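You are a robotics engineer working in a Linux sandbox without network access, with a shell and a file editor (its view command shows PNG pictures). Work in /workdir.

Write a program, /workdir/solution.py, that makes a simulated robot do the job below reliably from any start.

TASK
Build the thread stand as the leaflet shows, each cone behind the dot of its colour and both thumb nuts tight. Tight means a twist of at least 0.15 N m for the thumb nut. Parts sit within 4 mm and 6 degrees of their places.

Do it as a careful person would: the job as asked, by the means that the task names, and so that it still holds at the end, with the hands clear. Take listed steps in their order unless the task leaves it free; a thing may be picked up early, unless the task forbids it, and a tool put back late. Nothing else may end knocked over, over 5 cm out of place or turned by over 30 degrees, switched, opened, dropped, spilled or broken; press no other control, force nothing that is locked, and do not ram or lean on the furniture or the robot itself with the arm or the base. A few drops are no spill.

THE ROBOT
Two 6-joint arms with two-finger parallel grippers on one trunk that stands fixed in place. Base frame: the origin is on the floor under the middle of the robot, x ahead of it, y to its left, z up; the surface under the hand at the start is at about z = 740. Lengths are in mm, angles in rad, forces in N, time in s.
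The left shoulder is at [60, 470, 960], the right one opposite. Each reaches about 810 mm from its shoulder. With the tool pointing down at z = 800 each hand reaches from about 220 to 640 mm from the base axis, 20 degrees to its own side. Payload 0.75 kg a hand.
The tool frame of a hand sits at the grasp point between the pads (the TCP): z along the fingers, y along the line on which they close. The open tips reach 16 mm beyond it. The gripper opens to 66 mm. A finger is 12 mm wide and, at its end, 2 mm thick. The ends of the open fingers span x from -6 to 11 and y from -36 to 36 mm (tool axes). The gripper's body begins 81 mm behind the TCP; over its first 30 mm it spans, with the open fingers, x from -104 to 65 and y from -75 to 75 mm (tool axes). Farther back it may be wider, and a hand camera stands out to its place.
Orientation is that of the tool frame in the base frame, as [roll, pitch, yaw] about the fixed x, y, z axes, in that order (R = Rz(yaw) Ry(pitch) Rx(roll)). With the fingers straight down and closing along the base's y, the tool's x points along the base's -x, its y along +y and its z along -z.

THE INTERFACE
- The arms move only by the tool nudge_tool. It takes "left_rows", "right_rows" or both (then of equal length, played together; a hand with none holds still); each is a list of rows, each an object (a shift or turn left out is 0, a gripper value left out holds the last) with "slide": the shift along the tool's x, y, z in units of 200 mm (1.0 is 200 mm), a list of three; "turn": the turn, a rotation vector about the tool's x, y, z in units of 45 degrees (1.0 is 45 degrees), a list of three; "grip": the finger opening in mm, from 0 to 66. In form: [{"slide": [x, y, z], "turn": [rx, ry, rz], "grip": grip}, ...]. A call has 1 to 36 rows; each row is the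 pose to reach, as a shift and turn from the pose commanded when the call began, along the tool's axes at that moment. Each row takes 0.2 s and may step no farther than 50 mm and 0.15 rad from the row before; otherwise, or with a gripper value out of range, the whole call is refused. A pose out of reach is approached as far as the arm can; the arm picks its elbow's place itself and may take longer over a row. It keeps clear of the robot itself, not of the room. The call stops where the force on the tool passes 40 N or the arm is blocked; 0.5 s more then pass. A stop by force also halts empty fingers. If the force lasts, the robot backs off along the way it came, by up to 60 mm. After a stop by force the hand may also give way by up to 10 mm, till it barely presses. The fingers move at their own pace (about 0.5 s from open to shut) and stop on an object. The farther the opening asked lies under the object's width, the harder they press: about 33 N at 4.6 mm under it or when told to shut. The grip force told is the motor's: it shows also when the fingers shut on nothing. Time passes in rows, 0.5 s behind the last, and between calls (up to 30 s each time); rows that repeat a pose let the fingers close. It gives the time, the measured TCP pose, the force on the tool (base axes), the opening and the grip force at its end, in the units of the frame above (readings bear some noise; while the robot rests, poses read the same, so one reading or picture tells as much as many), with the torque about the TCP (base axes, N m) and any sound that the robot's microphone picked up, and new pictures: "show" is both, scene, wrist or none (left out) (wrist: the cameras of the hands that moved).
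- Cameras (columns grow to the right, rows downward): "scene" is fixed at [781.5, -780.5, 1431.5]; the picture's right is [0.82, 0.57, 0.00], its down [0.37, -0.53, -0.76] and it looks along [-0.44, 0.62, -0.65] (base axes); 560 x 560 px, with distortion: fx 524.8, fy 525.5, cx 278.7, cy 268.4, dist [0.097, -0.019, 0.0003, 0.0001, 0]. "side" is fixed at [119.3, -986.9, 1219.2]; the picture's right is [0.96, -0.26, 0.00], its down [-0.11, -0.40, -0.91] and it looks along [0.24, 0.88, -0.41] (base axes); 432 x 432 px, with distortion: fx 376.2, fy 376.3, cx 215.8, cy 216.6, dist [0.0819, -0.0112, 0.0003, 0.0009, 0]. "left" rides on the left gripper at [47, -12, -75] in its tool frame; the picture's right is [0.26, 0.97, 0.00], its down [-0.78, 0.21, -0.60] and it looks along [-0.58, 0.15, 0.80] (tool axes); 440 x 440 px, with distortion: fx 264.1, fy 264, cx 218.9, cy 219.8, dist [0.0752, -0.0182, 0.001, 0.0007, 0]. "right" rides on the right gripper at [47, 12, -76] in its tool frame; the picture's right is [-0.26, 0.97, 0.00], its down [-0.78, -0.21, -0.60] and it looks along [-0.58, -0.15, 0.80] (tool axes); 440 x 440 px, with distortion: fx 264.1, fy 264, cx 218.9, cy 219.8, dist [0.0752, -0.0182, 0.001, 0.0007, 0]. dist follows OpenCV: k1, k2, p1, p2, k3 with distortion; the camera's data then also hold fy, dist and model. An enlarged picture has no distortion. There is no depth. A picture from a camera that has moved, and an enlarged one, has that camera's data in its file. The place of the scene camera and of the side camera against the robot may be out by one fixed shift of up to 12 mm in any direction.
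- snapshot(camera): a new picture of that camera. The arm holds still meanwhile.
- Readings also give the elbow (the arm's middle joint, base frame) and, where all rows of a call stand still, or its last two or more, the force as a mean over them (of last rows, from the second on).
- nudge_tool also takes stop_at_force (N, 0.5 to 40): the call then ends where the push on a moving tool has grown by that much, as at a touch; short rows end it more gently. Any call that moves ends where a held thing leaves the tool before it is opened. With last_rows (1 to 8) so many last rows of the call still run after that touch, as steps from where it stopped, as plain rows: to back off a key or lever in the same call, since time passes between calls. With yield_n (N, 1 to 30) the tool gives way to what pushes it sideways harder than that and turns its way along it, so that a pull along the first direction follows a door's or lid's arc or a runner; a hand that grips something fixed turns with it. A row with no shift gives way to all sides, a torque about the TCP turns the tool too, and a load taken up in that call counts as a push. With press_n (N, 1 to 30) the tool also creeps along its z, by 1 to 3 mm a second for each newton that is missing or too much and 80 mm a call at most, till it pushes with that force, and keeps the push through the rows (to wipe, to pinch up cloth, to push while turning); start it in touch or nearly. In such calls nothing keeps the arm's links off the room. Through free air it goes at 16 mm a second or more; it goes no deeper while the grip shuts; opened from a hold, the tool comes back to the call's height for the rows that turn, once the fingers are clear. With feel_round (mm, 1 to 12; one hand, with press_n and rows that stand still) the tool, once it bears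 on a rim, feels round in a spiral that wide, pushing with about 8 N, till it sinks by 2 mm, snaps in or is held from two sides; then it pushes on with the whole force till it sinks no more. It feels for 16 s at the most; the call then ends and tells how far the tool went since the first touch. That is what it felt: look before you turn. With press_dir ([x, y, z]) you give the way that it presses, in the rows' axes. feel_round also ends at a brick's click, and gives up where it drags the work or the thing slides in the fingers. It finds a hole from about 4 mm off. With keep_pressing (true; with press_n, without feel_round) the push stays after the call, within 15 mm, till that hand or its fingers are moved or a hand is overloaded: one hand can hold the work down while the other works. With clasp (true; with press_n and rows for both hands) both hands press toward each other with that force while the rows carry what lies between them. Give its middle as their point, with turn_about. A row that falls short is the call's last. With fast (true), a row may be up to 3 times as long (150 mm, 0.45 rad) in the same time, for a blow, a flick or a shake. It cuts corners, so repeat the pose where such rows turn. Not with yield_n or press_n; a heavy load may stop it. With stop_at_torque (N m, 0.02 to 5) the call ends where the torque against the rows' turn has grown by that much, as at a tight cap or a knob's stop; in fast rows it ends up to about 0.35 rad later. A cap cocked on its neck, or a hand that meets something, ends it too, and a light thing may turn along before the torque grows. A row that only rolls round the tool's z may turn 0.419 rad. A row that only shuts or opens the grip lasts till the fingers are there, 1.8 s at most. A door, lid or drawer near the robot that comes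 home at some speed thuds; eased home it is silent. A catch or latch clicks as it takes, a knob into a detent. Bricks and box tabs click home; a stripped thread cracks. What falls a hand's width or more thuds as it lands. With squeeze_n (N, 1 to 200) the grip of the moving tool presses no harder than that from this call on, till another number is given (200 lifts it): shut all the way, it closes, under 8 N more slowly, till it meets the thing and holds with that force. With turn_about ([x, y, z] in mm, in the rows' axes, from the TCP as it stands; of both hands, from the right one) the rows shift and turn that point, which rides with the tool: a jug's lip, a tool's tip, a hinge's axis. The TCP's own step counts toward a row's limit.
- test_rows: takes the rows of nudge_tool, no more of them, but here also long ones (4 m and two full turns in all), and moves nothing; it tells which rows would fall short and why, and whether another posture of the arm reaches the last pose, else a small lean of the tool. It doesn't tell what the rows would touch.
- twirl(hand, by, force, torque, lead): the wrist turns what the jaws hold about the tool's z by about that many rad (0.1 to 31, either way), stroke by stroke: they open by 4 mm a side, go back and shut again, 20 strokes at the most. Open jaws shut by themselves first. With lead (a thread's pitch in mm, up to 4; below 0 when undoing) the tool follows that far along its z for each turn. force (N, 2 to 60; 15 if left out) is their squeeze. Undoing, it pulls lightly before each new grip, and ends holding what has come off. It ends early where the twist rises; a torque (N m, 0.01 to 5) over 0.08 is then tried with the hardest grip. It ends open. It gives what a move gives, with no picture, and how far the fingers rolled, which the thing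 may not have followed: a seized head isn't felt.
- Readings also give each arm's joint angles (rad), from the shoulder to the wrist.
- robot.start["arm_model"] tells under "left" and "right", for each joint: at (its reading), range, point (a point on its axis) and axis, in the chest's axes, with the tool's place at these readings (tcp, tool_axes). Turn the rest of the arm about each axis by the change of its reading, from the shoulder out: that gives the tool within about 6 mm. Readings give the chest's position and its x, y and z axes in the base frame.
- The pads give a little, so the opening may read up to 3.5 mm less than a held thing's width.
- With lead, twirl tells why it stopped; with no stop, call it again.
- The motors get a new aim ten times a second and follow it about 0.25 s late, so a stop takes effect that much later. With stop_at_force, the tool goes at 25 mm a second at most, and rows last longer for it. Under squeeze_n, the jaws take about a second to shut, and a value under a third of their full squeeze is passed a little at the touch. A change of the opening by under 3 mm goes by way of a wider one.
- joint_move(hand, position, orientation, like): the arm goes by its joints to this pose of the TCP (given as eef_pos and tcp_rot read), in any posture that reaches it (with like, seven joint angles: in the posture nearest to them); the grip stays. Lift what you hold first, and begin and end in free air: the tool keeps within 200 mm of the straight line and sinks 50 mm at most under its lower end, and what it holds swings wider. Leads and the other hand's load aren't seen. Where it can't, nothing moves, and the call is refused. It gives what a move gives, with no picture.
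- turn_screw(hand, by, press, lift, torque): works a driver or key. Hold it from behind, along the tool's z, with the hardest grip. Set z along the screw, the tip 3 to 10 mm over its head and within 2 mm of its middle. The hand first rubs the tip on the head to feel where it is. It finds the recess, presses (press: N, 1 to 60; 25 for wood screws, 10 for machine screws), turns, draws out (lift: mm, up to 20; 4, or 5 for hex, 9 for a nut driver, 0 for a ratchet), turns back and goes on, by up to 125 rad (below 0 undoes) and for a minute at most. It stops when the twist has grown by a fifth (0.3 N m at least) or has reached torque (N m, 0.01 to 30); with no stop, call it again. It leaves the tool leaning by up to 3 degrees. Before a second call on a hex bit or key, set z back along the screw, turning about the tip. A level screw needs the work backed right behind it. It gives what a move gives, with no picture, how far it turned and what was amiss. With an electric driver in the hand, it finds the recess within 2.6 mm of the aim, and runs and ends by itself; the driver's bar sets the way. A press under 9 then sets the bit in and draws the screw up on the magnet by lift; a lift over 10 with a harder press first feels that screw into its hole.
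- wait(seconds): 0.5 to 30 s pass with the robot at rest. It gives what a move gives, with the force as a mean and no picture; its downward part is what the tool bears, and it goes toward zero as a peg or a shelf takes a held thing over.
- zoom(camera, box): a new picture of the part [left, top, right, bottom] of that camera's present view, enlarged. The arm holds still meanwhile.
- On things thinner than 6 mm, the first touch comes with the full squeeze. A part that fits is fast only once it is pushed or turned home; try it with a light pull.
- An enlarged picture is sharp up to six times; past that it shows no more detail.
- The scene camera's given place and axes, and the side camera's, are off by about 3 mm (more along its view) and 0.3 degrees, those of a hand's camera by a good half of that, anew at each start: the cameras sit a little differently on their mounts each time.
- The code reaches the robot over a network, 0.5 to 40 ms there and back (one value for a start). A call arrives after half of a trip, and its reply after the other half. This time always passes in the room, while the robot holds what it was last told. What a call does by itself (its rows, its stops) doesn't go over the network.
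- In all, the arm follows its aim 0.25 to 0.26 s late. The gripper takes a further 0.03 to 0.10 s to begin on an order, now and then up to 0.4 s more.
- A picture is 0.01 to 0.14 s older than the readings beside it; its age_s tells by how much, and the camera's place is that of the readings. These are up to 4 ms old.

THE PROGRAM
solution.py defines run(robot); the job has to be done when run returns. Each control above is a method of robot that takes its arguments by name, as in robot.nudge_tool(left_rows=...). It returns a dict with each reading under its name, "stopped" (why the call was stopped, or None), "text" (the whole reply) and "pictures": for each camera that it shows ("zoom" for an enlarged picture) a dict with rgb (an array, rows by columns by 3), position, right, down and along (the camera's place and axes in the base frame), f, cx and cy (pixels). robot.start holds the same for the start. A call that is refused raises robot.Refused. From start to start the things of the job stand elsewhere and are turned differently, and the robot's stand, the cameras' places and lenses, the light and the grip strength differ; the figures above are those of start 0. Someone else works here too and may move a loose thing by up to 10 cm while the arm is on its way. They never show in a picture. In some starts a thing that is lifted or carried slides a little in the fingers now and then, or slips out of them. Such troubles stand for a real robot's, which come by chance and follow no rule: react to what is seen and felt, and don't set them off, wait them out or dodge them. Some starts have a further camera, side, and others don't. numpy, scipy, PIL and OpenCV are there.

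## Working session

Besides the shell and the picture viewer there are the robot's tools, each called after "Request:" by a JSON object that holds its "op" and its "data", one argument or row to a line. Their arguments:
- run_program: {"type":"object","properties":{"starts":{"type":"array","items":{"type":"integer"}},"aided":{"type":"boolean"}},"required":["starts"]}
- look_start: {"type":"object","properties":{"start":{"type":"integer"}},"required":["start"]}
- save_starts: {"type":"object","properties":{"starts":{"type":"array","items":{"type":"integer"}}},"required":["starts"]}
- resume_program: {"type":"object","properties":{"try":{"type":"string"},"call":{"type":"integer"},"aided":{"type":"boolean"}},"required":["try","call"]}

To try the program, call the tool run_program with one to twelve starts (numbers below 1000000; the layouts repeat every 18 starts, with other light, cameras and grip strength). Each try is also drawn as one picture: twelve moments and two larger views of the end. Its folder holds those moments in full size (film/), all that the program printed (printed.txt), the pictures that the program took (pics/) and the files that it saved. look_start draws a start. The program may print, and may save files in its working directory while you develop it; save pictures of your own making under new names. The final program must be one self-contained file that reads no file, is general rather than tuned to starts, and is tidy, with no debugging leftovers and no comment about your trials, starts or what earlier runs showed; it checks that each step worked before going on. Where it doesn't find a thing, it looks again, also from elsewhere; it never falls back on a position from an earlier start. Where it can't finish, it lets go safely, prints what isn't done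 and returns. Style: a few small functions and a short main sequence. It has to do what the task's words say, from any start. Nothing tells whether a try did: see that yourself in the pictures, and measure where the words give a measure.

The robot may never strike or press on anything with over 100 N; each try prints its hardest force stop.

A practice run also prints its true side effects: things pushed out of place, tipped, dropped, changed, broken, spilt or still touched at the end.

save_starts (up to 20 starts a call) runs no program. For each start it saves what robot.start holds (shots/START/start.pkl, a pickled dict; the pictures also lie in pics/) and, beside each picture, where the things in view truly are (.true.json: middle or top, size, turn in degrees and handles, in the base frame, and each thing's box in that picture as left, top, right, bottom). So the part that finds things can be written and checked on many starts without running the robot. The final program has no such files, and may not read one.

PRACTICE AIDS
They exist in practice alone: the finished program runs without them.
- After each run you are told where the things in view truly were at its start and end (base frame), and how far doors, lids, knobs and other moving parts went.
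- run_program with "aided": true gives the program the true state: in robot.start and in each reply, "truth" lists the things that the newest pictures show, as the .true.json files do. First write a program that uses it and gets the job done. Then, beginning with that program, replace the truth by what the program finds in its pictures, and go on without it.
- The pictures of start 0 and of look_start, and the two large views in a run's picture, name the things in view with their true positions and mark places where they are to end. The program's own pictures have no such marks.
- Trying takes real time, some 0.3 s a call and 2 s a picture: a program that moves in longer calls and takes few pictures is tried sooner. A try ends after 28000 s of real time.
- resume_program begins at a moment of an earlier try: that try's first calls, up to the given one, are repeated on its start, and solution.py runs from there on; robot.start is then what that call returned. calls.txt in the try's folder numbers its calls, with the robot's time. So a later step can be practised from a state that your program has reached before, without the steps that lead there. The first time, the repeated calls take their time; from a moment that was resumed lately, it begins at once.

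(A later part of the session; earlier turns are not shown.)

```bash
cd /workdir && ls && wc -l src/*.py && cat dev/build.sh && cat dev/devhead.py && cat dev/tail_f.py && cat dev/tail_d.py
```

```text
dev
pics
runs
shots
solution.py
src
start0
tmp
  131 src/10_geom.py
  226 src/20_vision.py
  360 src/30_models.py
  202 src/40_arm.py
  185 src/50_world.py
  195 src/60_plan.py
  490 src/70_skills.py
  127 src/80_main.py
 1916 total
#!/bin/bash
cd /workdir; cat src/*.py > solution.py; if [ -n "$1" ]; then cat dev/devhead.py dev/tail_$1.py >> solution.py; fi; python3 -c "import ast;ast.parse(open('solution.py').read())"


# ================= DEV =================
import pickle, time, sys, traceback
LOG=[]
class Rec:
    def __init__(s,robot): s.r=robot; s.Refused=robot.Refused; s.start=robot.start; s.n=0; s.t=0; s.truth=robot.start.get('truth'); LOG.append(('start',{},s.strip(robot.start),0))
    def strip(s,r):
        d=dict(r); d['pictures']={k:{a:b for a,b in v.items() if a!='rgb'} for k,v in r.get('pictures',{}).items()}; return d
    def __getattr__(s,name):
        def f(**kw):
            t=time.time(); r=getattr(s.r,name)(**kw); s.n+=1; s.t=r.get('t',s.t)
            if r.get('truth'): s.truth=r['truth']
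            LOG.append((name,kw,s.strip(r),time.time()-t)); return r
        return f
    def save(s): pickle.dump(LOG,open('log.pkl','wb'))
np.set_printoptions(precision=2,suppress=True,linewidth=170)
OUT=[None,None,0]
def log(*a,view=None,shape=None,pose=None,extra=None,snap=0):
    if OUT[0] is None: OUT[0]=open('out.txt','w')
    f=lambda x:'%.2f'%x if isinstance(x,(float,np.floating)) else ' '.join(map(f,x)) if isinstance(x,list) else str(np.round(x,1)) if isinstance(x,np.ndarray) else str(x)
    s=' '.join(f(x) for x in a); rb=OUT[1]
    if snap:
        cv2.imwrite('t%04d.jpg'%rb.n,rb.r.zoom(camera='scene',box=[130,70,530,470])['pictures']['zoom']['rgb'][:,:,::-1]); s+=' @'+'>'.join(f.name for f in traceback.extract_tb(sys.exc_info()[2]))
    if view is not None:
        im=view.image.copy(); im[view.covered>0]=im[view.covered>0]*.8+[25,0,0]; im=im.clip(0,255).astype(np.uint8)
        if shape is not None:
            for p in projected(view,shape,pose)[1]: cv2.circle(im,tuple(((p)*16).astype(int)),10,(255,0,255),-1,cv2.LINE_AA,4)
        cv2.imwrite('m%04d.jpg'%rb.n,im[:,:,::-1])
        d=dict(view.__dict__); d['image']=cv2.imencode('.png',d['image'].astype(np.uint8))[1]; d['covered']=cv2.imencode('.png',d['covered'])[1]
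        pickle.dump((s,d,pose,extra),open('v%04d.pkl'%rb.n,'wb'))
    OUT[0].write('%d %.0fs %s\n'%(rb.n,rb.t,' '.join(s.split()))); OUT[0].flush()
def WHICH(robot):
    D={(316.2, 158.9, 1079.8): 0, (355.4, 219.3, 1047.9): 1, (333.2, 114.4, 1034.5): 2, (326.6, 133.6, 1013.0): 3, (349.1, 229.9, 1081.5): 4, (351.7, 226.2, 1064.8): 5, (368.2, 195.8, 1035.8): 6, (336.7, 247.0, 1053.5): 7, (387.1, 155.0, 955.8): 8, (367.0, 198.3, 1043.0): 9, (390.9, 284.2, 1045.7): 10, (354.8, 220.0, 1071.8): 11, (368.1, 197.2, 1018.3): 12, (444.3, 326.0, 985.6): 13, (329.7, 127.4, 1009.4): 14, (427.8, 298.1, 977.4): 15, (312.6, 165.5, 1041.4): 16, (375.1, 233.3, 997.5): 17}
    k=min(D,key=lambda k:norm(np.subtract(k,robot.start['left_eef_pos'])))
    return D[k] if norm(np.subtract(k,robot.start['left_eef_pos']))<1 else -1
main=run
def run(robot):
    rb=OUT[1]=Rec(robot)
    try: main(rb); log('END',snap=1)
    except Exception as e: log('CRASH',repr(e),traceback.extract_tb(e.__traceback__)[-1].lineno,snap=1); print('CRASH',repr(e))
    finally: rb.save()
main=run
pk=pick; DONE=set(); MODE=[-1]
def pick(bench,part,grips):
    pk(bench,part,grips)
    if MODE[0] not in (3,5) or part.kind in DONE: return
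    DONE.add(part.kind); arm=list(grips)[-1]
    if part.kind is CONE or (part.kind is HOLDER and MODE[0]==5):
        spot=[s for s in free_spots(bench,part) if s[2,3]<750][0]
        pose=carry(bench,arm,spot,10)
        glide(holding([arm],up(25)@pose@spin(2,heading(inv(pose)@arm.tool))@spin(1,0.7)@spin(2,-heading(inv(pose)@arm.tool))))
        set_fingers([arm],66); glide({arm:up(60)@arm.tool}); set_fingers([arm],0); log('DROP',part.kind.name,snap=1); check_hold(bench,[arm])
    if part.kind in (BAR,POST):
        set_fingers([arm],40); set_fingers([arm],0); log('DROP',part.kind.name,snap=1); check_hold(bench,list(grips))
def run(robot):
    rb=OUT[1]=Rec(robot); MODE[0]=WHICH(robot)
    try: main(rb); log('END',snap=1)
    except Exception as e: log('CRASH',repr(e),traceback.extract_tb(e.__traceback__)[-1].lineno,snap=1); print('CRASH',repr(e))
    finally: rb.save()
```

```bash
cd /workdir && cat src/10_geom.py src/20_vision.py src/30_models.py
```

```text
"""Builds the thread stand in the leaflet's order.

Bobbin, dishes, holders, cones, posts, guide bar, thumb nuts. The hand cameras
find every part by fitting its outline, and the stand's base doubles as the
target on which both arms are calibrated. Lengths are in mm and angles in rad;
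a pose is a 4 x 4 matrix, and a part's frame sits in the middle of its foot.
"""
import itertools
from dataclasses import dataclass
from functools import partial

import cv2
import numpy as np
from numpy import pi, radians
from numpy.linalg import inv, norm
from scipy.ndimage import gaussian_filter1d
from scipy.spatial.transform import Rotation


class Trouble(Exception):
    """A step did not work."""


# ---------------------------------------------------------------- geometry

def shift(point):
    pose = np.tile(np.eye(4), np.shape(point)[:-1] + (1, 1))
    pose[..., :3, 3] = point
    return pose


def up(height):
    return shift(np.multiply.outer(height, [0, 0, 1]))


def spin(axis, angle):
    """Turn about the x, y or z axis (0, 1, 2)."""
    pose = np.tile(np.eye(4), np.shape(angle) + (1, 1))
    i, j = (axis + 1) % 3, (axis + 2) % 3
    pose[..., i, i] = pose[..., j, j] = np.cos(angle)
    pose[..., j, i] = np.sin(angle)
    pose[..., i, j] = -pose[..., j, i]
    return pose


def twist(step):
    """Pose from a shift and a rotation vector."""
    pose = shift(step[..., :3])
    pose[..., :3, :3] = Rotation.from_rotvec(step[..., 3:]).as_matrix()
    return pose


def untwist(pose):
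    return np.concatenate([pose[..., :3, 3], Rotation.from_matrix(pose[..., :3, :3]).as_rotvec()], -1)


def put(pose, points):
    """Points of a frame in its parent's frame."""
    points = np.asarray(points, float)
    if points.ndim == 1:
        return pose[..., :3, :3] @ points + pose[..., :3, 3]
    return points @ np.swapaxes(pose[..., :3, :3], -1, -2) + pose[..., None, :3, 3]


def between(start, end, spacing=15.0):
    """Poses on the straight way from one pose to another, without the first."""
    step = untwist(inv(start) @ end)
    count = int(max(norm(step[:3]), 150 * norm(step[3:])) / spacing) + 1
    return start @ twist(np.outer(np.arange(1, count + 1) / count, step))


def heading(pose):
    return np.arctan2(-pose[0, 1], pose[1, 1])


def slant(pose):
    return np.arccos(np.clip(pose[2, 2], -1, 1))


def apart(a, b):
    """Level distance between two poses."""
    return norm(a[..., :2, 3] - b[..., :2, 3], axis=-1)


def pointing(yaw, lean):
    """Fingers down; a negative lean swings the hand's camera over the fingertips."""
    return spin(2, yaw) @ spin(1, pi - np.asarray(lean))


# -------------------------------------------------------------- kinematics

SIDES = {'right': -1, 'left': 1}
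UPPER_ARM, FOREARM, HAND, ELBOW_BEND = 305.87, 300.0, 199.72, 0.196
JOINT_LIMITS = np.array([[-2.0, -1.5, 0.5, -2.6, 0.1, -2.97], [2.0, 1.205, 2.75, 2.6, 2.14, 2.97]])


def shoulder(side):
    return np.array([60.0, 470.0 * SIDES[side], 960.0])


def links(side, q):
    """Poses of elbow, wrist and tool."""
    elbow = shift(shoulder(side)) @ spin(2, q[..., 0]) @ spin(1, q[..., 1] + ELBOW_BEND) @ up(UPPER_ARM)
    wrist = elbow @ spin(1, q[..., 2] - ELBOW_BEND) @ up(FOREARM)
    return elbow, wrist, wrist @ spin(2, q[..., 3]) @ spin(1, q[..., 4]) @ spin(2, q[..., 5]) @ up(HAND)


def forward(side, q):
    return links(side, np.asarray(q))[2]


def inverse(side, tool):
    """Joint angles for tool poses; for one that is too far away, the elbow is stretched past its limit."""
    wrist = put(tool, [0, 0, -HAND]) - shoulder(side)
    span = norm(wrist, axis=-1)
    bend = np.arccos(np.clip((span ** 2 - UPPER_ARM ** 2 - FOREARM ** 2) / (2 * UPPER_ARM * FOREARM), -1, 0.965))
    waist = np.arctan2(wrist[..., 1], wrist[..., 0])
    lift = np.arccos(wrist[..., 2] / span) - np.arctan2(FOREARM * np.sin(bend), UPPER_ARM + FOREARM * np.cos(bend))
    rest = spin(1, -lift - bend) @ spin(2, -waist) @ tool
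    return np.stack([waist, lift - ELBOW_BEND, bend + ELBOW_BEND, np.arctan2(rest[..., 1, 2], rest[..., 0, 2]),
                     np.arccos(np.clip(rest[..., 2, 2], -1, 1)), np.arctan2(rest[..., 2, 1], -rest[..., 2, 0])], -1)


def weight_torque(q):
    """Torque of the arm's own weight on each joint, in N m."""
    nudged = np.asarray(q)[..., None, :] + np.vstack([np.zeros(6), 1e-4 * np.eye(6)])
    elbow, wrist, tool = links('right', nudged)
    energy = 9.81e-3 * (0.96 * elbow[..., 2, 3] + 0.43 * wrist[..., 2, 3] + 0.9 * put(tool, [-12, 0, -105])[..., 2])
    return (energy[..., :1] - energy[..., 1:]) / 1e-4


# ------------------------------------------------------------------ vision

class View:
    """An undistorted picture with the camera's place."""

    def __init__(self, picture):
        self.image = picture['rgb'].astype(np.float32)
        self.size = len(self.image)
        self.lens = np.array([[picture['f'], 0, picture['cx']], [0, picture['f'], picture['cy']], [0, 0, 1]])
        self.pose = shift(picture['position'])
        axes = np.array([picture['right'], picture['down'], picture['along']]).T
        self.pose[:3, :3] = Rotation.from_matrix(axes).as_matrix()
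        self.covered = np.zeros(self.image.shape[:2], np.uint8)
        self.joints = None

    def project(self, points):
        rays = put(inv(self.pose), points) @ self.lens.T
        return rays[..., :2] / np.maximum(rays[..., 2:], 1.0)

    def scale(self, point):
        """Pixels per mm at a point."""
        return self.lens[0, 0] / max(put(inv(self.pose), point)[2], 20.0)

    def sample(self, pixels, image=None):
        grid = np.clip(pixels, -9, 9999).astype(np.float32).reshape(len(pixels), -1, 2)
        image = self.image if image is None else image
        values = cv2.remap(image, grid, None, cv2.INTER_LINEAR, borderMode=cv2.BORDER_REPLICATE)
        return values.reshape(pixels.shape[:-1] + image.shape[2:])

    def shows(self, pixels):
        return (pixels.min(-1) > 3) & (pixels.max(-1) < self.size - 4) & (self.sample(pixels, self.covered) == 0)

    def without(self, bodies):
        """This view with convex bodies, given by their corners, masked out."""
        view = object.__new__(View)
        view.__dict__.update(self.__dict__, covered=self.covered.copy())
        for corners in bodies:
            ahead = corners[put(inv(self.pose), corners)[:, 2] > 8]
            if len(ahead) > 2:
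                cv2.fillConvexPoly(view.covered, cv2.convexHull(self.project(ahead).astype(np.int32)), 255)
        return view

    def plan(self, corner, size, step):
        """The picture as it falls on a level rectangle, and where that is seen."""
        camera = self.lens @ inv(self.pose)[:3]
        warp = np.c_[camera[:, :2] * step, camera @ np.r_[corner, 1]]
        size = tuple(int(n / step) for n in size)
        flags = cv2.WARP_INVERSE_MAP | cv2.INTER_LINEAR
        seen = cv2.warpPerspective(255 - self.covered, warp, size, flags=flags) == 255
        seen &= np.add.outer(warp[2, 1] * np.arange(size[1]), warp[2, 0] * np.arange(size[0])) + warp[2, 2] > 0
        return cv2.warpPerspective(self.image, warp, size, flags=flags), seen


# An outline is an array with one row for each edge point: place, direction and
# shade (1 if the picture is lighter to the left of the direction, -1 if darker).

def arc(centre, radius, shade, count=32, start=0.0, span=2 * pi):
    angle = start + (np.arange(count) + 0.5) / count * span
    cos, sin, zero = np.cos(angle), np.sin(angle), np.zeros(count)
    return np.c_[centre + radius * np.c_[cos, sin, zero], -sin, cos, zero, zero + shade]


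def ribbed(radius, z, ribs, depth):
    angle = np.arange(96) * pi / 48
    rim = radius * (1 + depth * np.cos(ribs * angle)) * np.exp(1j * angle)
    way = np.exp(1j * np.angle(np.roll(rim, -1) - np.roll(rim, 1)))
    return np.c_[rim.real, rim.imag, np.full(96, z), way.real, way.imag, np.zeros((96, 2))]


def line(start, end, shade, count):
    way = np.subtract(end, start)
    return np.c_[start + np.outer((np.arange(count) + 0.5) / count, way), np.tile([*way / norm(way), shade], (count, 1))]


def rectangle(centre, half_x, half_y, shade, spacing, corner=0.0):
    edges = []
    for k in range(4):
        a, b = (half_y, half_x) if k % 2 else (half_x, half_y)
        frame = shift(centre) @ spin(2, k * pi / 2)
        edges.append(line(*put(frame, [[a, corner - b, 0], [a, b - corner, 0]]), shade, int(2 * b / spacing)))
        if corner > 2:
            edges.append(arc(put(frame, [a - corner, b - corner, 0]), corner, shade, 5, k * pi / 2, pi / 2))
    return np.vstack(edges)


def flanks(solid, eye, shade, count):
    """The two silhouette lines of an upright frustum (x, y, r0, z0, r1, z1)."""
    x, y, r0, z0, r1, z1 = solid
    ratio = (r0 + (r1 - r0) * (eye[2] - z0) / (z1 - z0)) / max(np.hypot(eye[0] - x, eye[1] - y), 1e-6)
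    if abs(ratio) >= 1:
        return np.zeros((0, 7))
    edges = []
    for side in (1, -1):
        frame = shift([x, y, 0]) @ spin(2, np.arctan2(eye[1] - y, eye[0] - x) + side * np.arccos(ratio))
        edges.append(line(*put(frame, [[r0, 0, z0], [r1, 0, z1]])[::side], shade, count))
    return np.vstack(edges)


def facing(edges, eye):
    """Which points of a level, anticlockwise outline have their wall towards the eye."""
    return (eye[0] - edges[:, 0]) * edges[:, 4] > (eye[1] - edges[:, 1]) * edges[:, 3]


def unhidden(edges, eye, solids):
    """The edge points that no upright frustum hides from the eye."""
    x, y, r0, z0, r1, z1 = np.array(solids, float).T
    px, py, pz = edges[:, :3].T[..., None]
    dx, dy, dz = (eye - edges[:, :3]).T[..., None]
    enter, leave = np.sort([(z0 + 0.1 - pz) / dz, (z1 - 0.1 - pz) / dz], 0).clip(0, 1)
    slope = (r1 - r0) / (z1 - z0)
    radius, growth = r0 - 0.2 + slope * (pz - z0), slope * dz
    a = dx ** 2 + dy ** 2 - growth ** 2
    b = (px - x) * dx + (py - y) * dy - radius * growth
    c = (px - x) ** 2 + (py - y) ** 2 - radius ** 2
    t = np.array([enter, leave, np.clip(-b / np.maximum(a, 1e-9), enter, leave)])
    return edges[~((enter < leave) & (((a * t + 2 * b) * t + c).min(0) < 0)).any(1)]


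def projected(view, shape, pose):
    """The points of a shape's outline that are in view, thinned out: rows, pixels and normals to their left."""
    edges = shape(put(inv(pose), view.pose[:3, 3]))
    pixels = view.project(put(pose, edges[:, :3]))
    along = view.project(put(pose, edges[:, :3] + 0.1 * edges[:, 3:6])) - pixels
    normals = along[:, ::-1] * [1, -1] / (norm(along, axis=1, keepdims=True) + 1e-9)
    keep = np.unique(pixels // 3 @ [1, 1e4], return_index=True)[1]
    keep = keep[view.shows(pixels[keep])] if len(keep) else keep
    return edges[keep], pixels[keep], normals[keep]


def find_edges(view, pixels, normals, shades, reach):
    """The likeliest edge along each normal, and whether there is one."""
    across = np.arange(-reach - 3, reach + 3.1, 0.5)
    grid = (pixels[:, None, None] + across[:, None, None] * normals[:, None, None]
            + np.linspace(-2, 2, 4)[:, None] * (normals[:, ::-1] * [1, -1])[:, None, None])
    profile = 20 * np.sqrt(view.sample(grid).mean(2) + 4)
    slope = 2 * gaussian_filter1d(profile, 1.6, axis=1, order=1)
    strength = norm(slope, axis=2) * (slope.sum(2) * shades[:, None] >= 0)
    before, peak, after = strength[:, 5:-7], strength[:, 6:-6], strength[:, 7:-5]
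    merit = peak * (peak >= before) * (peak >= after) * np.exp(-(across[6:-6] / reach) ** 2)
    best = np.arange(len(pixels)), merit.argmax(1)
    fine = 0.25 * (before - after)[best] / np.minimum((before - 2 * peak + after)[best], -1e-6)
    found = pixels + (across[6:-6][best[1]] + fine.clip(-0.5, 0.5))[:, None] * normals
    return found, (merit[best] > 0) & (peak[best] > 4) & view.shows(found)


@dataclass
class Match:
    pose: np.ndarray
    share: float = 0.0      # of the outline in view, how much lies on an edge
    count: int = 0
    information: np.ndarray = None


def varied(pose, steps, frame):
    """A pose after small shifts and turns along a frame that rides with it."""
    return pose @ frame @ twist(steps) @ inv(frame)


def fit(view, shape, start, slack, reaches, frame=np.eye(4)):
    """Moves a shape onto the picture's edges; slack is the start's spread in mm and degrees."""
    prior = np.diag(np.r_[slack[:3], radians(slack[3:])] ** -2.0)
    probes = np.vstack([np.zeros(6), np.diag([1e-2] * 3 + [1e-4] * 3)])
    step = np.zeros(6)
    for reach in reaches:
        edges, pixels, normals = projected(view, shape, varied(start, step, frame))
        if len(edges) < 8:
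            return Match(start)
        found, good = find_edges(view, pixels, normals, edges[:, 6], reach)
        for _ in range(5):
            misses = ((view.project(put(varied(start, step + probes, frame), edges[:, :3])) - found) * normals).sum(-1)
            slopes = (misses[1:] - misses[0]) / probes.sum(0)[:, None]
            weights = good / (1 + (5 * misses[0] / reach) ** 2) / (reach / 4) ** 2
            information = (slopes * weights) @ slopes.T
            step -= np.linalg.solve(information + prior, (slopes * weights) @ misses[0] + prior @ step)
    close = good & (abs(misses[0]) < 0.4 * reaches[-1])
    return Match(varied(start, step, frame), close.mean(), int(close.sum()), information)


def best_of(view, shape, poses, blur=1.0):
    """Of poses that lie close to the first, the one whose outline follows the picture's edges best."""
    edges, _, normals = projected(view, shape, poses[0])
    if len(edges) < 8:
        return poses[0]
    image = cv2.GaussianBlur(20 * np.sqrt(view.image + 4), (0, 0), blur)
    pixels = view.project(put(poses, edges[:, :3]))
    across, along = (view.sample(pixels + blur * way, image) - view.sample(pixels - blur * way, image)
                     for way in (normals, normals[:, ::-1] * [1, -1]))
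    power, stray = (across ** 2).sum(-1), (along ** 2).sum(-1)
    merit = (power * (across.sum(-1) * edges[:, 6] >= 0) - stray) / (power + stray + 150)
    return poses[(merit * view.shows(pixels)).sum(1).argmax()]


def ring_response(image, seen, rings):
    """How well concentric circles (radius in pixels, shade) match around each pixel of a plan."""
    image = cv2.GaussianBlur(20 * np.sqrt(image + 4), (0, 0), 0.8)
    dx, dy = (cv2.Sobel(image, -1, *order, scale=1 / 4) for order in ((1, 0), (0, 1)))
    xx, xy, yy = (dx * dx).sum(2), (dx * dy).sum(2), (dy * dy).sum(2)
    gain = cv2.erode(seen.astype(np.float32), np.ones((5, 5))) / (xx + yy + 100)
    total = 0
    for radius, shade in rings:
        y, x = np.mgrid[-int(radius) - 2:int(radius) + 3, -int(radius) - 2:int(radius) + 3]
        band, angle = np.exp(-(np.hypot(x, y) - radius) ** 2), np.arctan2(y, x) * (1 if shade else 2)
        if shade:
            cos, sin = (-shade * d.sum(2) * np.sqrt(gain / 3) for d in (dx, dy))
        else:
            cos, sin = (xx - yy) * gain, 2 * xy * gain
        total += (cv2.filter2D(cos, -1, band * np.cos(angle)) + cv2.filter2D(sin, -1, band * np.sin(angle))) / band.sum()
< truncated lines 339-409 >
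...1, z1 in solids:
            cuts = np.linspace((r0, z0), (r1, z1), 2 + int(r0 - r1) // 2)
            for (radius, low), (_, high) in zip(cuts, cuts[1:]):
                self.bodies.append(box(np.eye(4), radius, radius, low, high, radius))
                self.spheres.append((0, 0, high, radius))

    def outline(self, eye, relief=1):
        edges = [arc((0, 0, z), radius, shade) for radius, z, shade in self.rings]
        if self.ribs[0]:
            edges[1:] = [ribbed(radius, z, self.ribs[0], relief * self.ribs[1]) for radius, z, _ in self.rings[1:]]
        else:
            edges += [flanks(solid, eye, 0, int(solid[5] - solid[3]) // 4) for solid in self.solids]
        return unhidden(np.vstack(edges), eye, self.solids)


class Post:
    name, height, radius, width, ribs = 'post', 220.0, 8.5, 12.0, (0, 0)
    solids = np.array([(0, 0, 6, 0, 6, 200)])
    bodies = [box(np.eye(4), 6, 6, 0, 200), box(np.eye(4), 3, 3, 200, 220, 3)]
    spheres = [(0, 0, z, 10) for z in range(5, 200, 15)]
    turns = spin(2, radians([0, 90, 180, 270]))
    grips = np.vstack([grips(180, [0, -7, 7, 14, -14]), grips(102, [-75, -90, 75, -60, 60]), grips(102, [-80, 80], 13)])

    @staticmethod
    def outline(eye):
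        stud = (0, 0, 2.95, 200, 2.95, 218.8)
        edges = [block_outline(eye, 5.9, 5.9, 0.2, 199.75, 1.0), flanks(stud, eye, 0, 10),
                 arc((0, 0, 200), 2.95, 0, 16), arc((0, 0, 220), 1.8, 0, 16)]
        return unhidden(np.vstack(edges), eye, [stud])


class PostFoot:
    name, height, radius, ribs = 'post foot', 25.0, 8.5, (0, 0)

    @staticmethod
    def outline(eye):
        edges = block_outline(eye, 5.9, 5.9, 0.2, 26, 0.7)
        return edges[edges[:, 2] < 25]


class Rack:
    """The wooden block, in the frame of a post that stands in it."""
    name, height, radius, ribs = 'rack', 27.0, 18.0, (0, 0)

    def outline(self, eye):
        block = block_outline(eye + [50, 0, 0], 75, 18, 0, self.height, 1.5)
        block[:, 0] -= 50
        return unhidden(np.vstack([block, arc((0, 0, self.height), 8.9, -1)]), eye, [(0, 0, 7.5, 25, 7.5, 200)])


class Bar:
    name, height, radius, width, ribs = 'guide bar', 8.0, 172.0, 22.0, (0, 0)
    bodies = [box(np.eye(4), 172, 11, 0, 8)]
    spheres = [(x, 0, 4, 13) for x in range(-165, 166, 15)]
    turns = spin(2, radians([0, 180]))
    styles = np.array([*itertools.product((0, 6, -6, 12, -12, 20, -20), (25, 35, 15, 45, 5), (7, 10, 13, 15))])
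    grips = np.array([shift([-140, 0, 4]) @ spin(0, radians(roll)) @ grips(0, lean, depth) for roll, lean, depth in styles])
    demerits = abs(styles - styles[0]) ** [1, 2, 2] @ [1, 0.02, 0.8]

    @staticmethod
    def outline(eye):
        edges = [block_outline(eye, 172, 11, 0, 8, 4)] + [arc((x, 0, 8), 4, 0, 24) for x, _ in SOCKETS]
        return np.vstack(edges + [arc((x, 0, 8), 7.25, 0, 20) for x, _ in SPINDLES])


class Socket:
    name, height, radius, width, ribs = 'socket', SOCKET_TOP, 15.0, 22.0, (0, 0)
    turns, grips = Post.turns, grips(34, [0, -15, 15, -30, 30, -45, 45])

    @staticmethod
    def outline(eye):
        mouth = rectangle((0, 0, SOCKET_TOP - 0.5), 6.6, 6.6, -1, 1, 1.5)
        return np.vstack([block_outline(eye, 10.9, 10.9, PLATE, SOCKET_TOP - 0.3, 1.5), mouth])


BOBBIN = Round('bobbin', [(10.5, 0, 10.5, 1), (9.5, 1, 9.5, 10.2), (10.5, 10.2, 10.5, 11)],
               [(3.1, 11, -1), (10.5, 11, 0), (10.5, 10.2, 0), (10.5, 1, 0)], (0.85, 9), 21, 9)
NUT = Round('thumb nut', [(8, 0, 8, 5), (12, 5, 12, 15)], [(3.3, 15, -1), (11.85, 15.2, 0), (12.1, 5.2, -1)],
            (0, 0.85), 24.5, 10.5, (24, 0.022))
DISH = Round('dish', [(34.5, 0, 34.5, 6), (9, 6, 9, 18)], [(4.5, 18, -1), (9, 18, 0), (34.6, 6, 0), (32, 6, -1)],
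             (0, 1.25), 18, 11.5)
HOLDER = Round('holder', [(23, 0, 17.5, 40)], [(5.1, 40, -1), (17.1, 37.8, 1), (22.2, 0.2, 0)],
               (1.25, 9), 39, 24, (8, 0.042))
CONE = Round('cone', [(29.5, 0, 29.5, 7), (29.6, 7, 22.1, 97), (14.6, 97, 13.7, 112)],
             [(11, 112, -1), (13.65, 112, 1), (14.95, 103, 1), (22.15, 97, 0), (29.8, 7, 0)], (1.1, 9), 47, 80)
STUD = Round('stud', [(2.95, 0, 2.95, 12)], [(2.05, 12, 0)], None, 6, 6)
POST, FOOT, RACK, BAR, SOCKET = Post(), PostFoot(), Rack(), Bar(), Socket()


@dataclass(eq=False)
class Part:
    kind: object
    pose: np.ndarray
    colour: str = None
    seated: bool = False

    def __post_init__(self):
        self.home = self.pose       # where it last rested

    @property
    def bodies(self):
        return [(self.pose @ pose, half, corner) for pose, half, corner in self.kind.bodies]

    @property
    def top(self):
        return put(self.pose, [0, 0, self.kind.height])


def base_outline(eye):
    rim = rectangle((0, 0, 0), 177, 55, 1, 7, 14.4)
    rim[:, 2] = np.where(facing(rim, eye), PLATE - 11.8, PLATE - 1.1)
    edges = [rim] + [arc((x, DOT_ROW, PLATE + 0.2), 7.25, -1, 20) for x, _ in SPINDLES]
    edges += [flanks((x, y, 3.95, PLATE + 4, 3.95, SPINDLE_TOP - 5), eye, 0, 10) for x, y in SPINDLES]
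    edges += [rectangle((x, y, SOCKET_TOP), 6.4, 6.4, -1, 3, 1.5) for x, y in SOCKETS]
    return unhidden(np.vstack(edges), eye, BASE_SOLIDS)


def colour_at(view, points):
    """Median colour of those points that are in view, or None."""
    pixels = view.project(points)
    shown = view.shows(pixels)
    return np.median(view.sample(pixels)[shown], 0) if shown.mean() > 0.3 else None


def colour_name(rgb):
    if rgb is None or np.ptp(rgb) < 0.25 * rgb.max():
        return None
    hue = cv2.cvtColor(np.float32([[rgb]]), cv2.COLOR_RGB2HSV)[0, 0, 0]
    return min(HUES, key=lambda name: abs((hue - HUES[name] + 180) % 360 - 180))


def dot_colours(view, base):
    white = colour_at(view, put(base, line((-150, -20, PLATE), (150, -20, PLATE), 0, 30)[:, :3]))
    dots = [colour_at(view, put(base, arc((x, DOT_ROW, PLATE), 3, 0, 8)[:, :3])) for x, _ in SPINDLES]
    return [None if dot is None or white is None else colour_name(dot / white) for dot in dots]


def greenness(image):
    return (2 * image[..., 1] - image[..., 0] - image[..., 2]) / (image.sum(-1) + 10)


def find_base(view, cargo, last):
    """The base in a wide view: a pale plate on the green mat, which may bear bodies given by their corners."""
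    corner = np.array([200, -350, TABLE + PLATE])
    image, seen = view.plan(corner, (450, 800), 4)
    pose = best_rectangle((2 * pale(image) - 1) * seen, corner, 4, [(0, 0, 177, 55, 3), (0, 0, 197, 75, -2)])
    matches = []
    for start in (pose, pose @ spin(2, pi), last):
        for slack, reaches in (([20, 20, 20, 4, 4, 4], [20, 14, 9]), ([8, 8, 8, 2, 2, 2], [9, 5, 3, 2])):
            match = fit(view.without([put(start, body) for body in cargo]), base_outline, start, slack, reaches)
            start = match.pose
        matches.append(match)
    return max(matches, key=lambda match: match.count)


def wooden(image):
    red, green, blue = image.transpose(2, 0, 1)
    return (red > 1.15 * green) & (green > 1.22 * blue) & (green < 2.2 * blue)


def pale(image):
    return (greenness(image) < 0.07) & (image.mean(2) > 0.5 * np.percentile(image, 97))


def pink(image):
    red, green, blue = image.transpose(2, 0, 1)
    return (red > 1.3 * green) & (blue > 0.97 * green) & (red < 2.2 * green)


def find_pattern(views, test, corner, size, step, patches):
    """The pose at which weighted patches best cover what passes a colour test."""
    plans = [view.plan(corner, size, step) for view in views]
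    feature = sum(test(image) * seen for image, seen in plans) / np.maximum(sum(seen for _, seen in plans), 1)
    return best_rectangle(feature, corner, step, patches)


def best_fit(views, shape, pose, slack, reaches):
    return max((fit(view, shape, pose, slack, reaches) for view in views), key=lambda match: match.count)


def find_tray(views, side):
    corner = (170, 340 * SIDES[side] - 300, TABLE + TRAY_RIM)
    patches = [(0, 0, 123, 165, -0.3), (0, 0, 118, 160, 1.3), (0, 0, 112, 154, -1.3), (0, 0, 107, 149, 0.3)]
    pose = find_pattern(views, wooden, corner, (560, 600), 2, patches) @ up(-TRAY_RIM)
    rims = np.vstack([rectangle((0, 0, TRAY_RIM), 118, 160, 1, 8), rectangle((0, 0, TRAY_RIM), 113, 155, -1, 8)])
    return best_fit(views, lambda eye: rims, pose, [3, 3, 0.01, 0.01, 0.01, 1], [3, 2, 2]).pose


def find_wall(views):
    """The frame of the mat's left edge, with x towards the mat."""
    return find_pattern(views, lambda image: greenness(image) > 0.1, (300, 450, TABLE), (450, 500), 5,
                        [(20, 0, 20, 150, 1), (-40, 0, 40, 150, -1)])


def find_leaflet(views):
    """The frame of the leaning sheet's middle."""
    patches = [(0, 0, 210, 40, 2), (0, -12, 235, 52, -1)]
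    pose = find_pattern(views, pale, (500, -400, TABLE + 10), (350, 900), 5, patches)
    pose = pose @ shift([0, -40, 0]) @ spin(0, LEAFLET_SLOPE) @ shift([0, 148.5, 0])
    sheet = rectangle((0, 0, 0), 210, 148.5, 1, 10)
    return best_fit(views, lambda eye: sheet, pose, [10, 10, 10, 0.3, 2, 2], [14, 9, 5, 3]).pose


def clearest(views, kind, pose, count):
    return sorted(views, key=lambda view: len(projected(view, kind.outline, pose)[0]))[-count:]


def cross_check(views, kind, pose, slack, reaches):
    """Fits a part in five views by turns; the share is their median."""
    shares = []
    for view in clearest(views, kind, pose, 5) * 2:
        match = fit(view, kind.outline, pose, slack, reaches, up(kind.height / 2))
        shares.append(match.share * (match.count > 40))
        pose = match.pose if shares[-1] > 0.45 else pose
    log('cross', kind.name, shares[-5:], pose[:3, 3], np.degrees(slant(pose)), view=view, shape=kind.outline, pose=pose) if max(shares) else None
    return Match(pose, np.median(shares[-5:]))


def find_bar(views):
    """The guide bar by its eyelets: level on its blocks, or else lying lower."""
    patches = [(x, 0, size, size, weight) for x, _ in SPINDLES for size, weight in ((7, 1.3), (14, -0.3))]
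    best = Match(None, -1)
    for height, play in ((28, 0.01), (22, 2), (10, 2)):
        pose = find_pattern(views, pink, (170, -350, TABLE + height), (450, 800), 2.5, patches) @ up(-BAR.height)
        match = cross_check(views, BAR, pose, [4, 4, play, play / 2, play, 2], [7, 5, 3])
        best = match if match.share > best.share + 0.1 and match.pose[2, 3] < pose[2, 3] + 5 else best
        if best.share > 0.7:
            break
    return best


def fit_part(view, kind, pose, slack, reaches, frame=np.eye(4)):
    """Fits a part; one with ribs first without them, and then from several turns."""
    starts = [pose]
    if kind.ribs[0]:
        smooth = fit(view, lambda eye: kind.outline(eye, 0), pose, [*slack[:5], 0.01], reaches[:1] * 3, frame).pose
        starts, reaches = [pose, *(smooth @ spin(2, np.arange(3) * 2 * pi / 3 / kind.ribs[0]))], reaches[-3:]
    return max((fit(view, kind.outline, start, slack, reaches, frame) for start in starts), key=lambda match: match.count)


def seek_part(view, kind, pose, slack, yaw):
    """Fits a part from where it should be and from the likeliest poses ever farther off; slack is turned by yaw."""
    edges = projected(view, kind.outline, pose)[0]
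    if len(edges) < 8:
        return Match(pose)
    middle = edges[:, :3].mean(0) * [kind is BAR, 0, 1]
    frame, blur = shift(middle) @ spin(2, yaw), max(1.5, slack[0] * view.scale(put(pose, middle)) / 9)
    best, random = fit_part(view, kind, pose, slack, [4, 3, 3], frame), np.random.default_rng(0)
    for size, reaches in zip((1, 0.6, 1, 2, 2, 3, 3, 3), itertools.cycle(([14, 10, 6, 4, 3], [6, 4, 3, 3]))):
        start = pose
        for span in (size, size / 3):
            steps = random.uniform(-span, span, (600, 6)) * np.r_[slack[:3], radians(slack[3:])] * [1, 1, 2, 1, 2, 0]
            start = best_of(view, kind.outline, varied(start, np.vstack([np.zeros(6), steps]), frame),
                            max(1.2, blur * span ** 0.7))
        match = fit_part(view, kind, start, slack, reaches, frame)
        best = match if match.count > (1 + 0.08 * size) * best.count else best
        if best.share > 0.9 - 0.15 * min(size, 2):
            break
    return best


def looks_right(view, kind, pose):
    """Whether the top face has this kind's brightness and no colour."""
    face = colour_at(view, put(pose, arc((0, 0, kind.height), (kind.rings[0][0] + kind.rings[1][0]) / 2, 0)[:, :3]))
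    ground = colour_at(view, put(pose, arc((0, 0, 0), kind.radius + 14, 0)[:, :3]))
    if face is None or ground is None:
        return False
    return kind.tone[0] < face.sum() / (ground.sum() + 1) < kind.tone[1] and np.ptp(face) < 0.33 * face.max()


def find_round(view, kind, corner, size):
    """Upright parts of a kind in a level rectangle of the table."""
    step = min(kind.rings[1][0] / 8, (kind.rings[1][0] - kind.rings[0][0]) / 2.6)
    corner = np.array([*corner, TABLE + 3 + kind.height])
    image, seen = view.plan(corner, size, step)
    if not seen.any():
        return []
    left, top, width, height = cv2.boundingRect(seen.astype(np.uint8))
    window = np.s_[top:top + height, left:left + width]
    response = ring_response(image[window], seen[window], [(radius / step, shade) for radius, _, shade in kind.rings[:2]])
    peaks = np.argwhere((response > 0.42) & (response == cv2.dilate(response, np.ones((15, 15)))))
    matches = []
    for row, column in sorted(peaks, key=lambda peak: -response[tuple(peak)])[:10]:
        pose = shift(corner + [step * (left + column), step * (top + row), -kind.height])
        match = fit_part(view, kind, pose, [3, 3, 3, 0.01, 0.01, 5], [4, 3, 2])
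        if match.share > 0.55 and match.count > 28 and looks_right(view, kind, match.pose):
            matches.append(match)
    return matches


def find_fallen(views, kind, spot):
    """The best match for a part that stands askew or lies on its side close to a spot of the floor."""
    (_, _, r0, z0, r1, z1), middle = max(kind.solids, key=lambda solid: solid[5] - solid[3]), up(kind.height / 2)
    lying = Round.turns @ up((r0 + r1) / 2) @ spin(1, pi / 2 + (r0 - r1) / (z1 - z0)) @ inv(middle)
    rests = [np.eye(4), *Round.turns[::4] @ up(0.15 * kind.radius) @ spin(1, 0.15), *lying]
    around = shift([(0, 0, 0), *itertools.product(range(-24, 25, 4), range(-24, 25, 4), [0])]) @ spot
    slack, reaches = [5, 5, 5, 6, 6, 5], [12, 8, 5, 3]
    matches = [fit(view, kind.outline, best_of(view, kind.outline, around @ rest, 2.5), slack, reaches, middle)
               for view in clearest(views, kind, spot @ rests[-1], 2) for rest in rests]
    return cross_check(views, kind, max(matches, key=lambda match: match.count).pose, slack, reaches)


def find_ends(views, pose):
    """The best of a lying post's poses along its own axis, either way round."""
    poses = (pose @ up(110) @ spin(1, [0, pi])[:, None] @ up(np.arange(-222, 3, 8))).reshape(-1, 4, 4)
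    matches = (cross_check(views, POST, pose, [1, 1, 4, 1, 1, 1], [10, 5, 3]) for pose in poses)
    return max(matches, key=lambda match: match.share).pose
```

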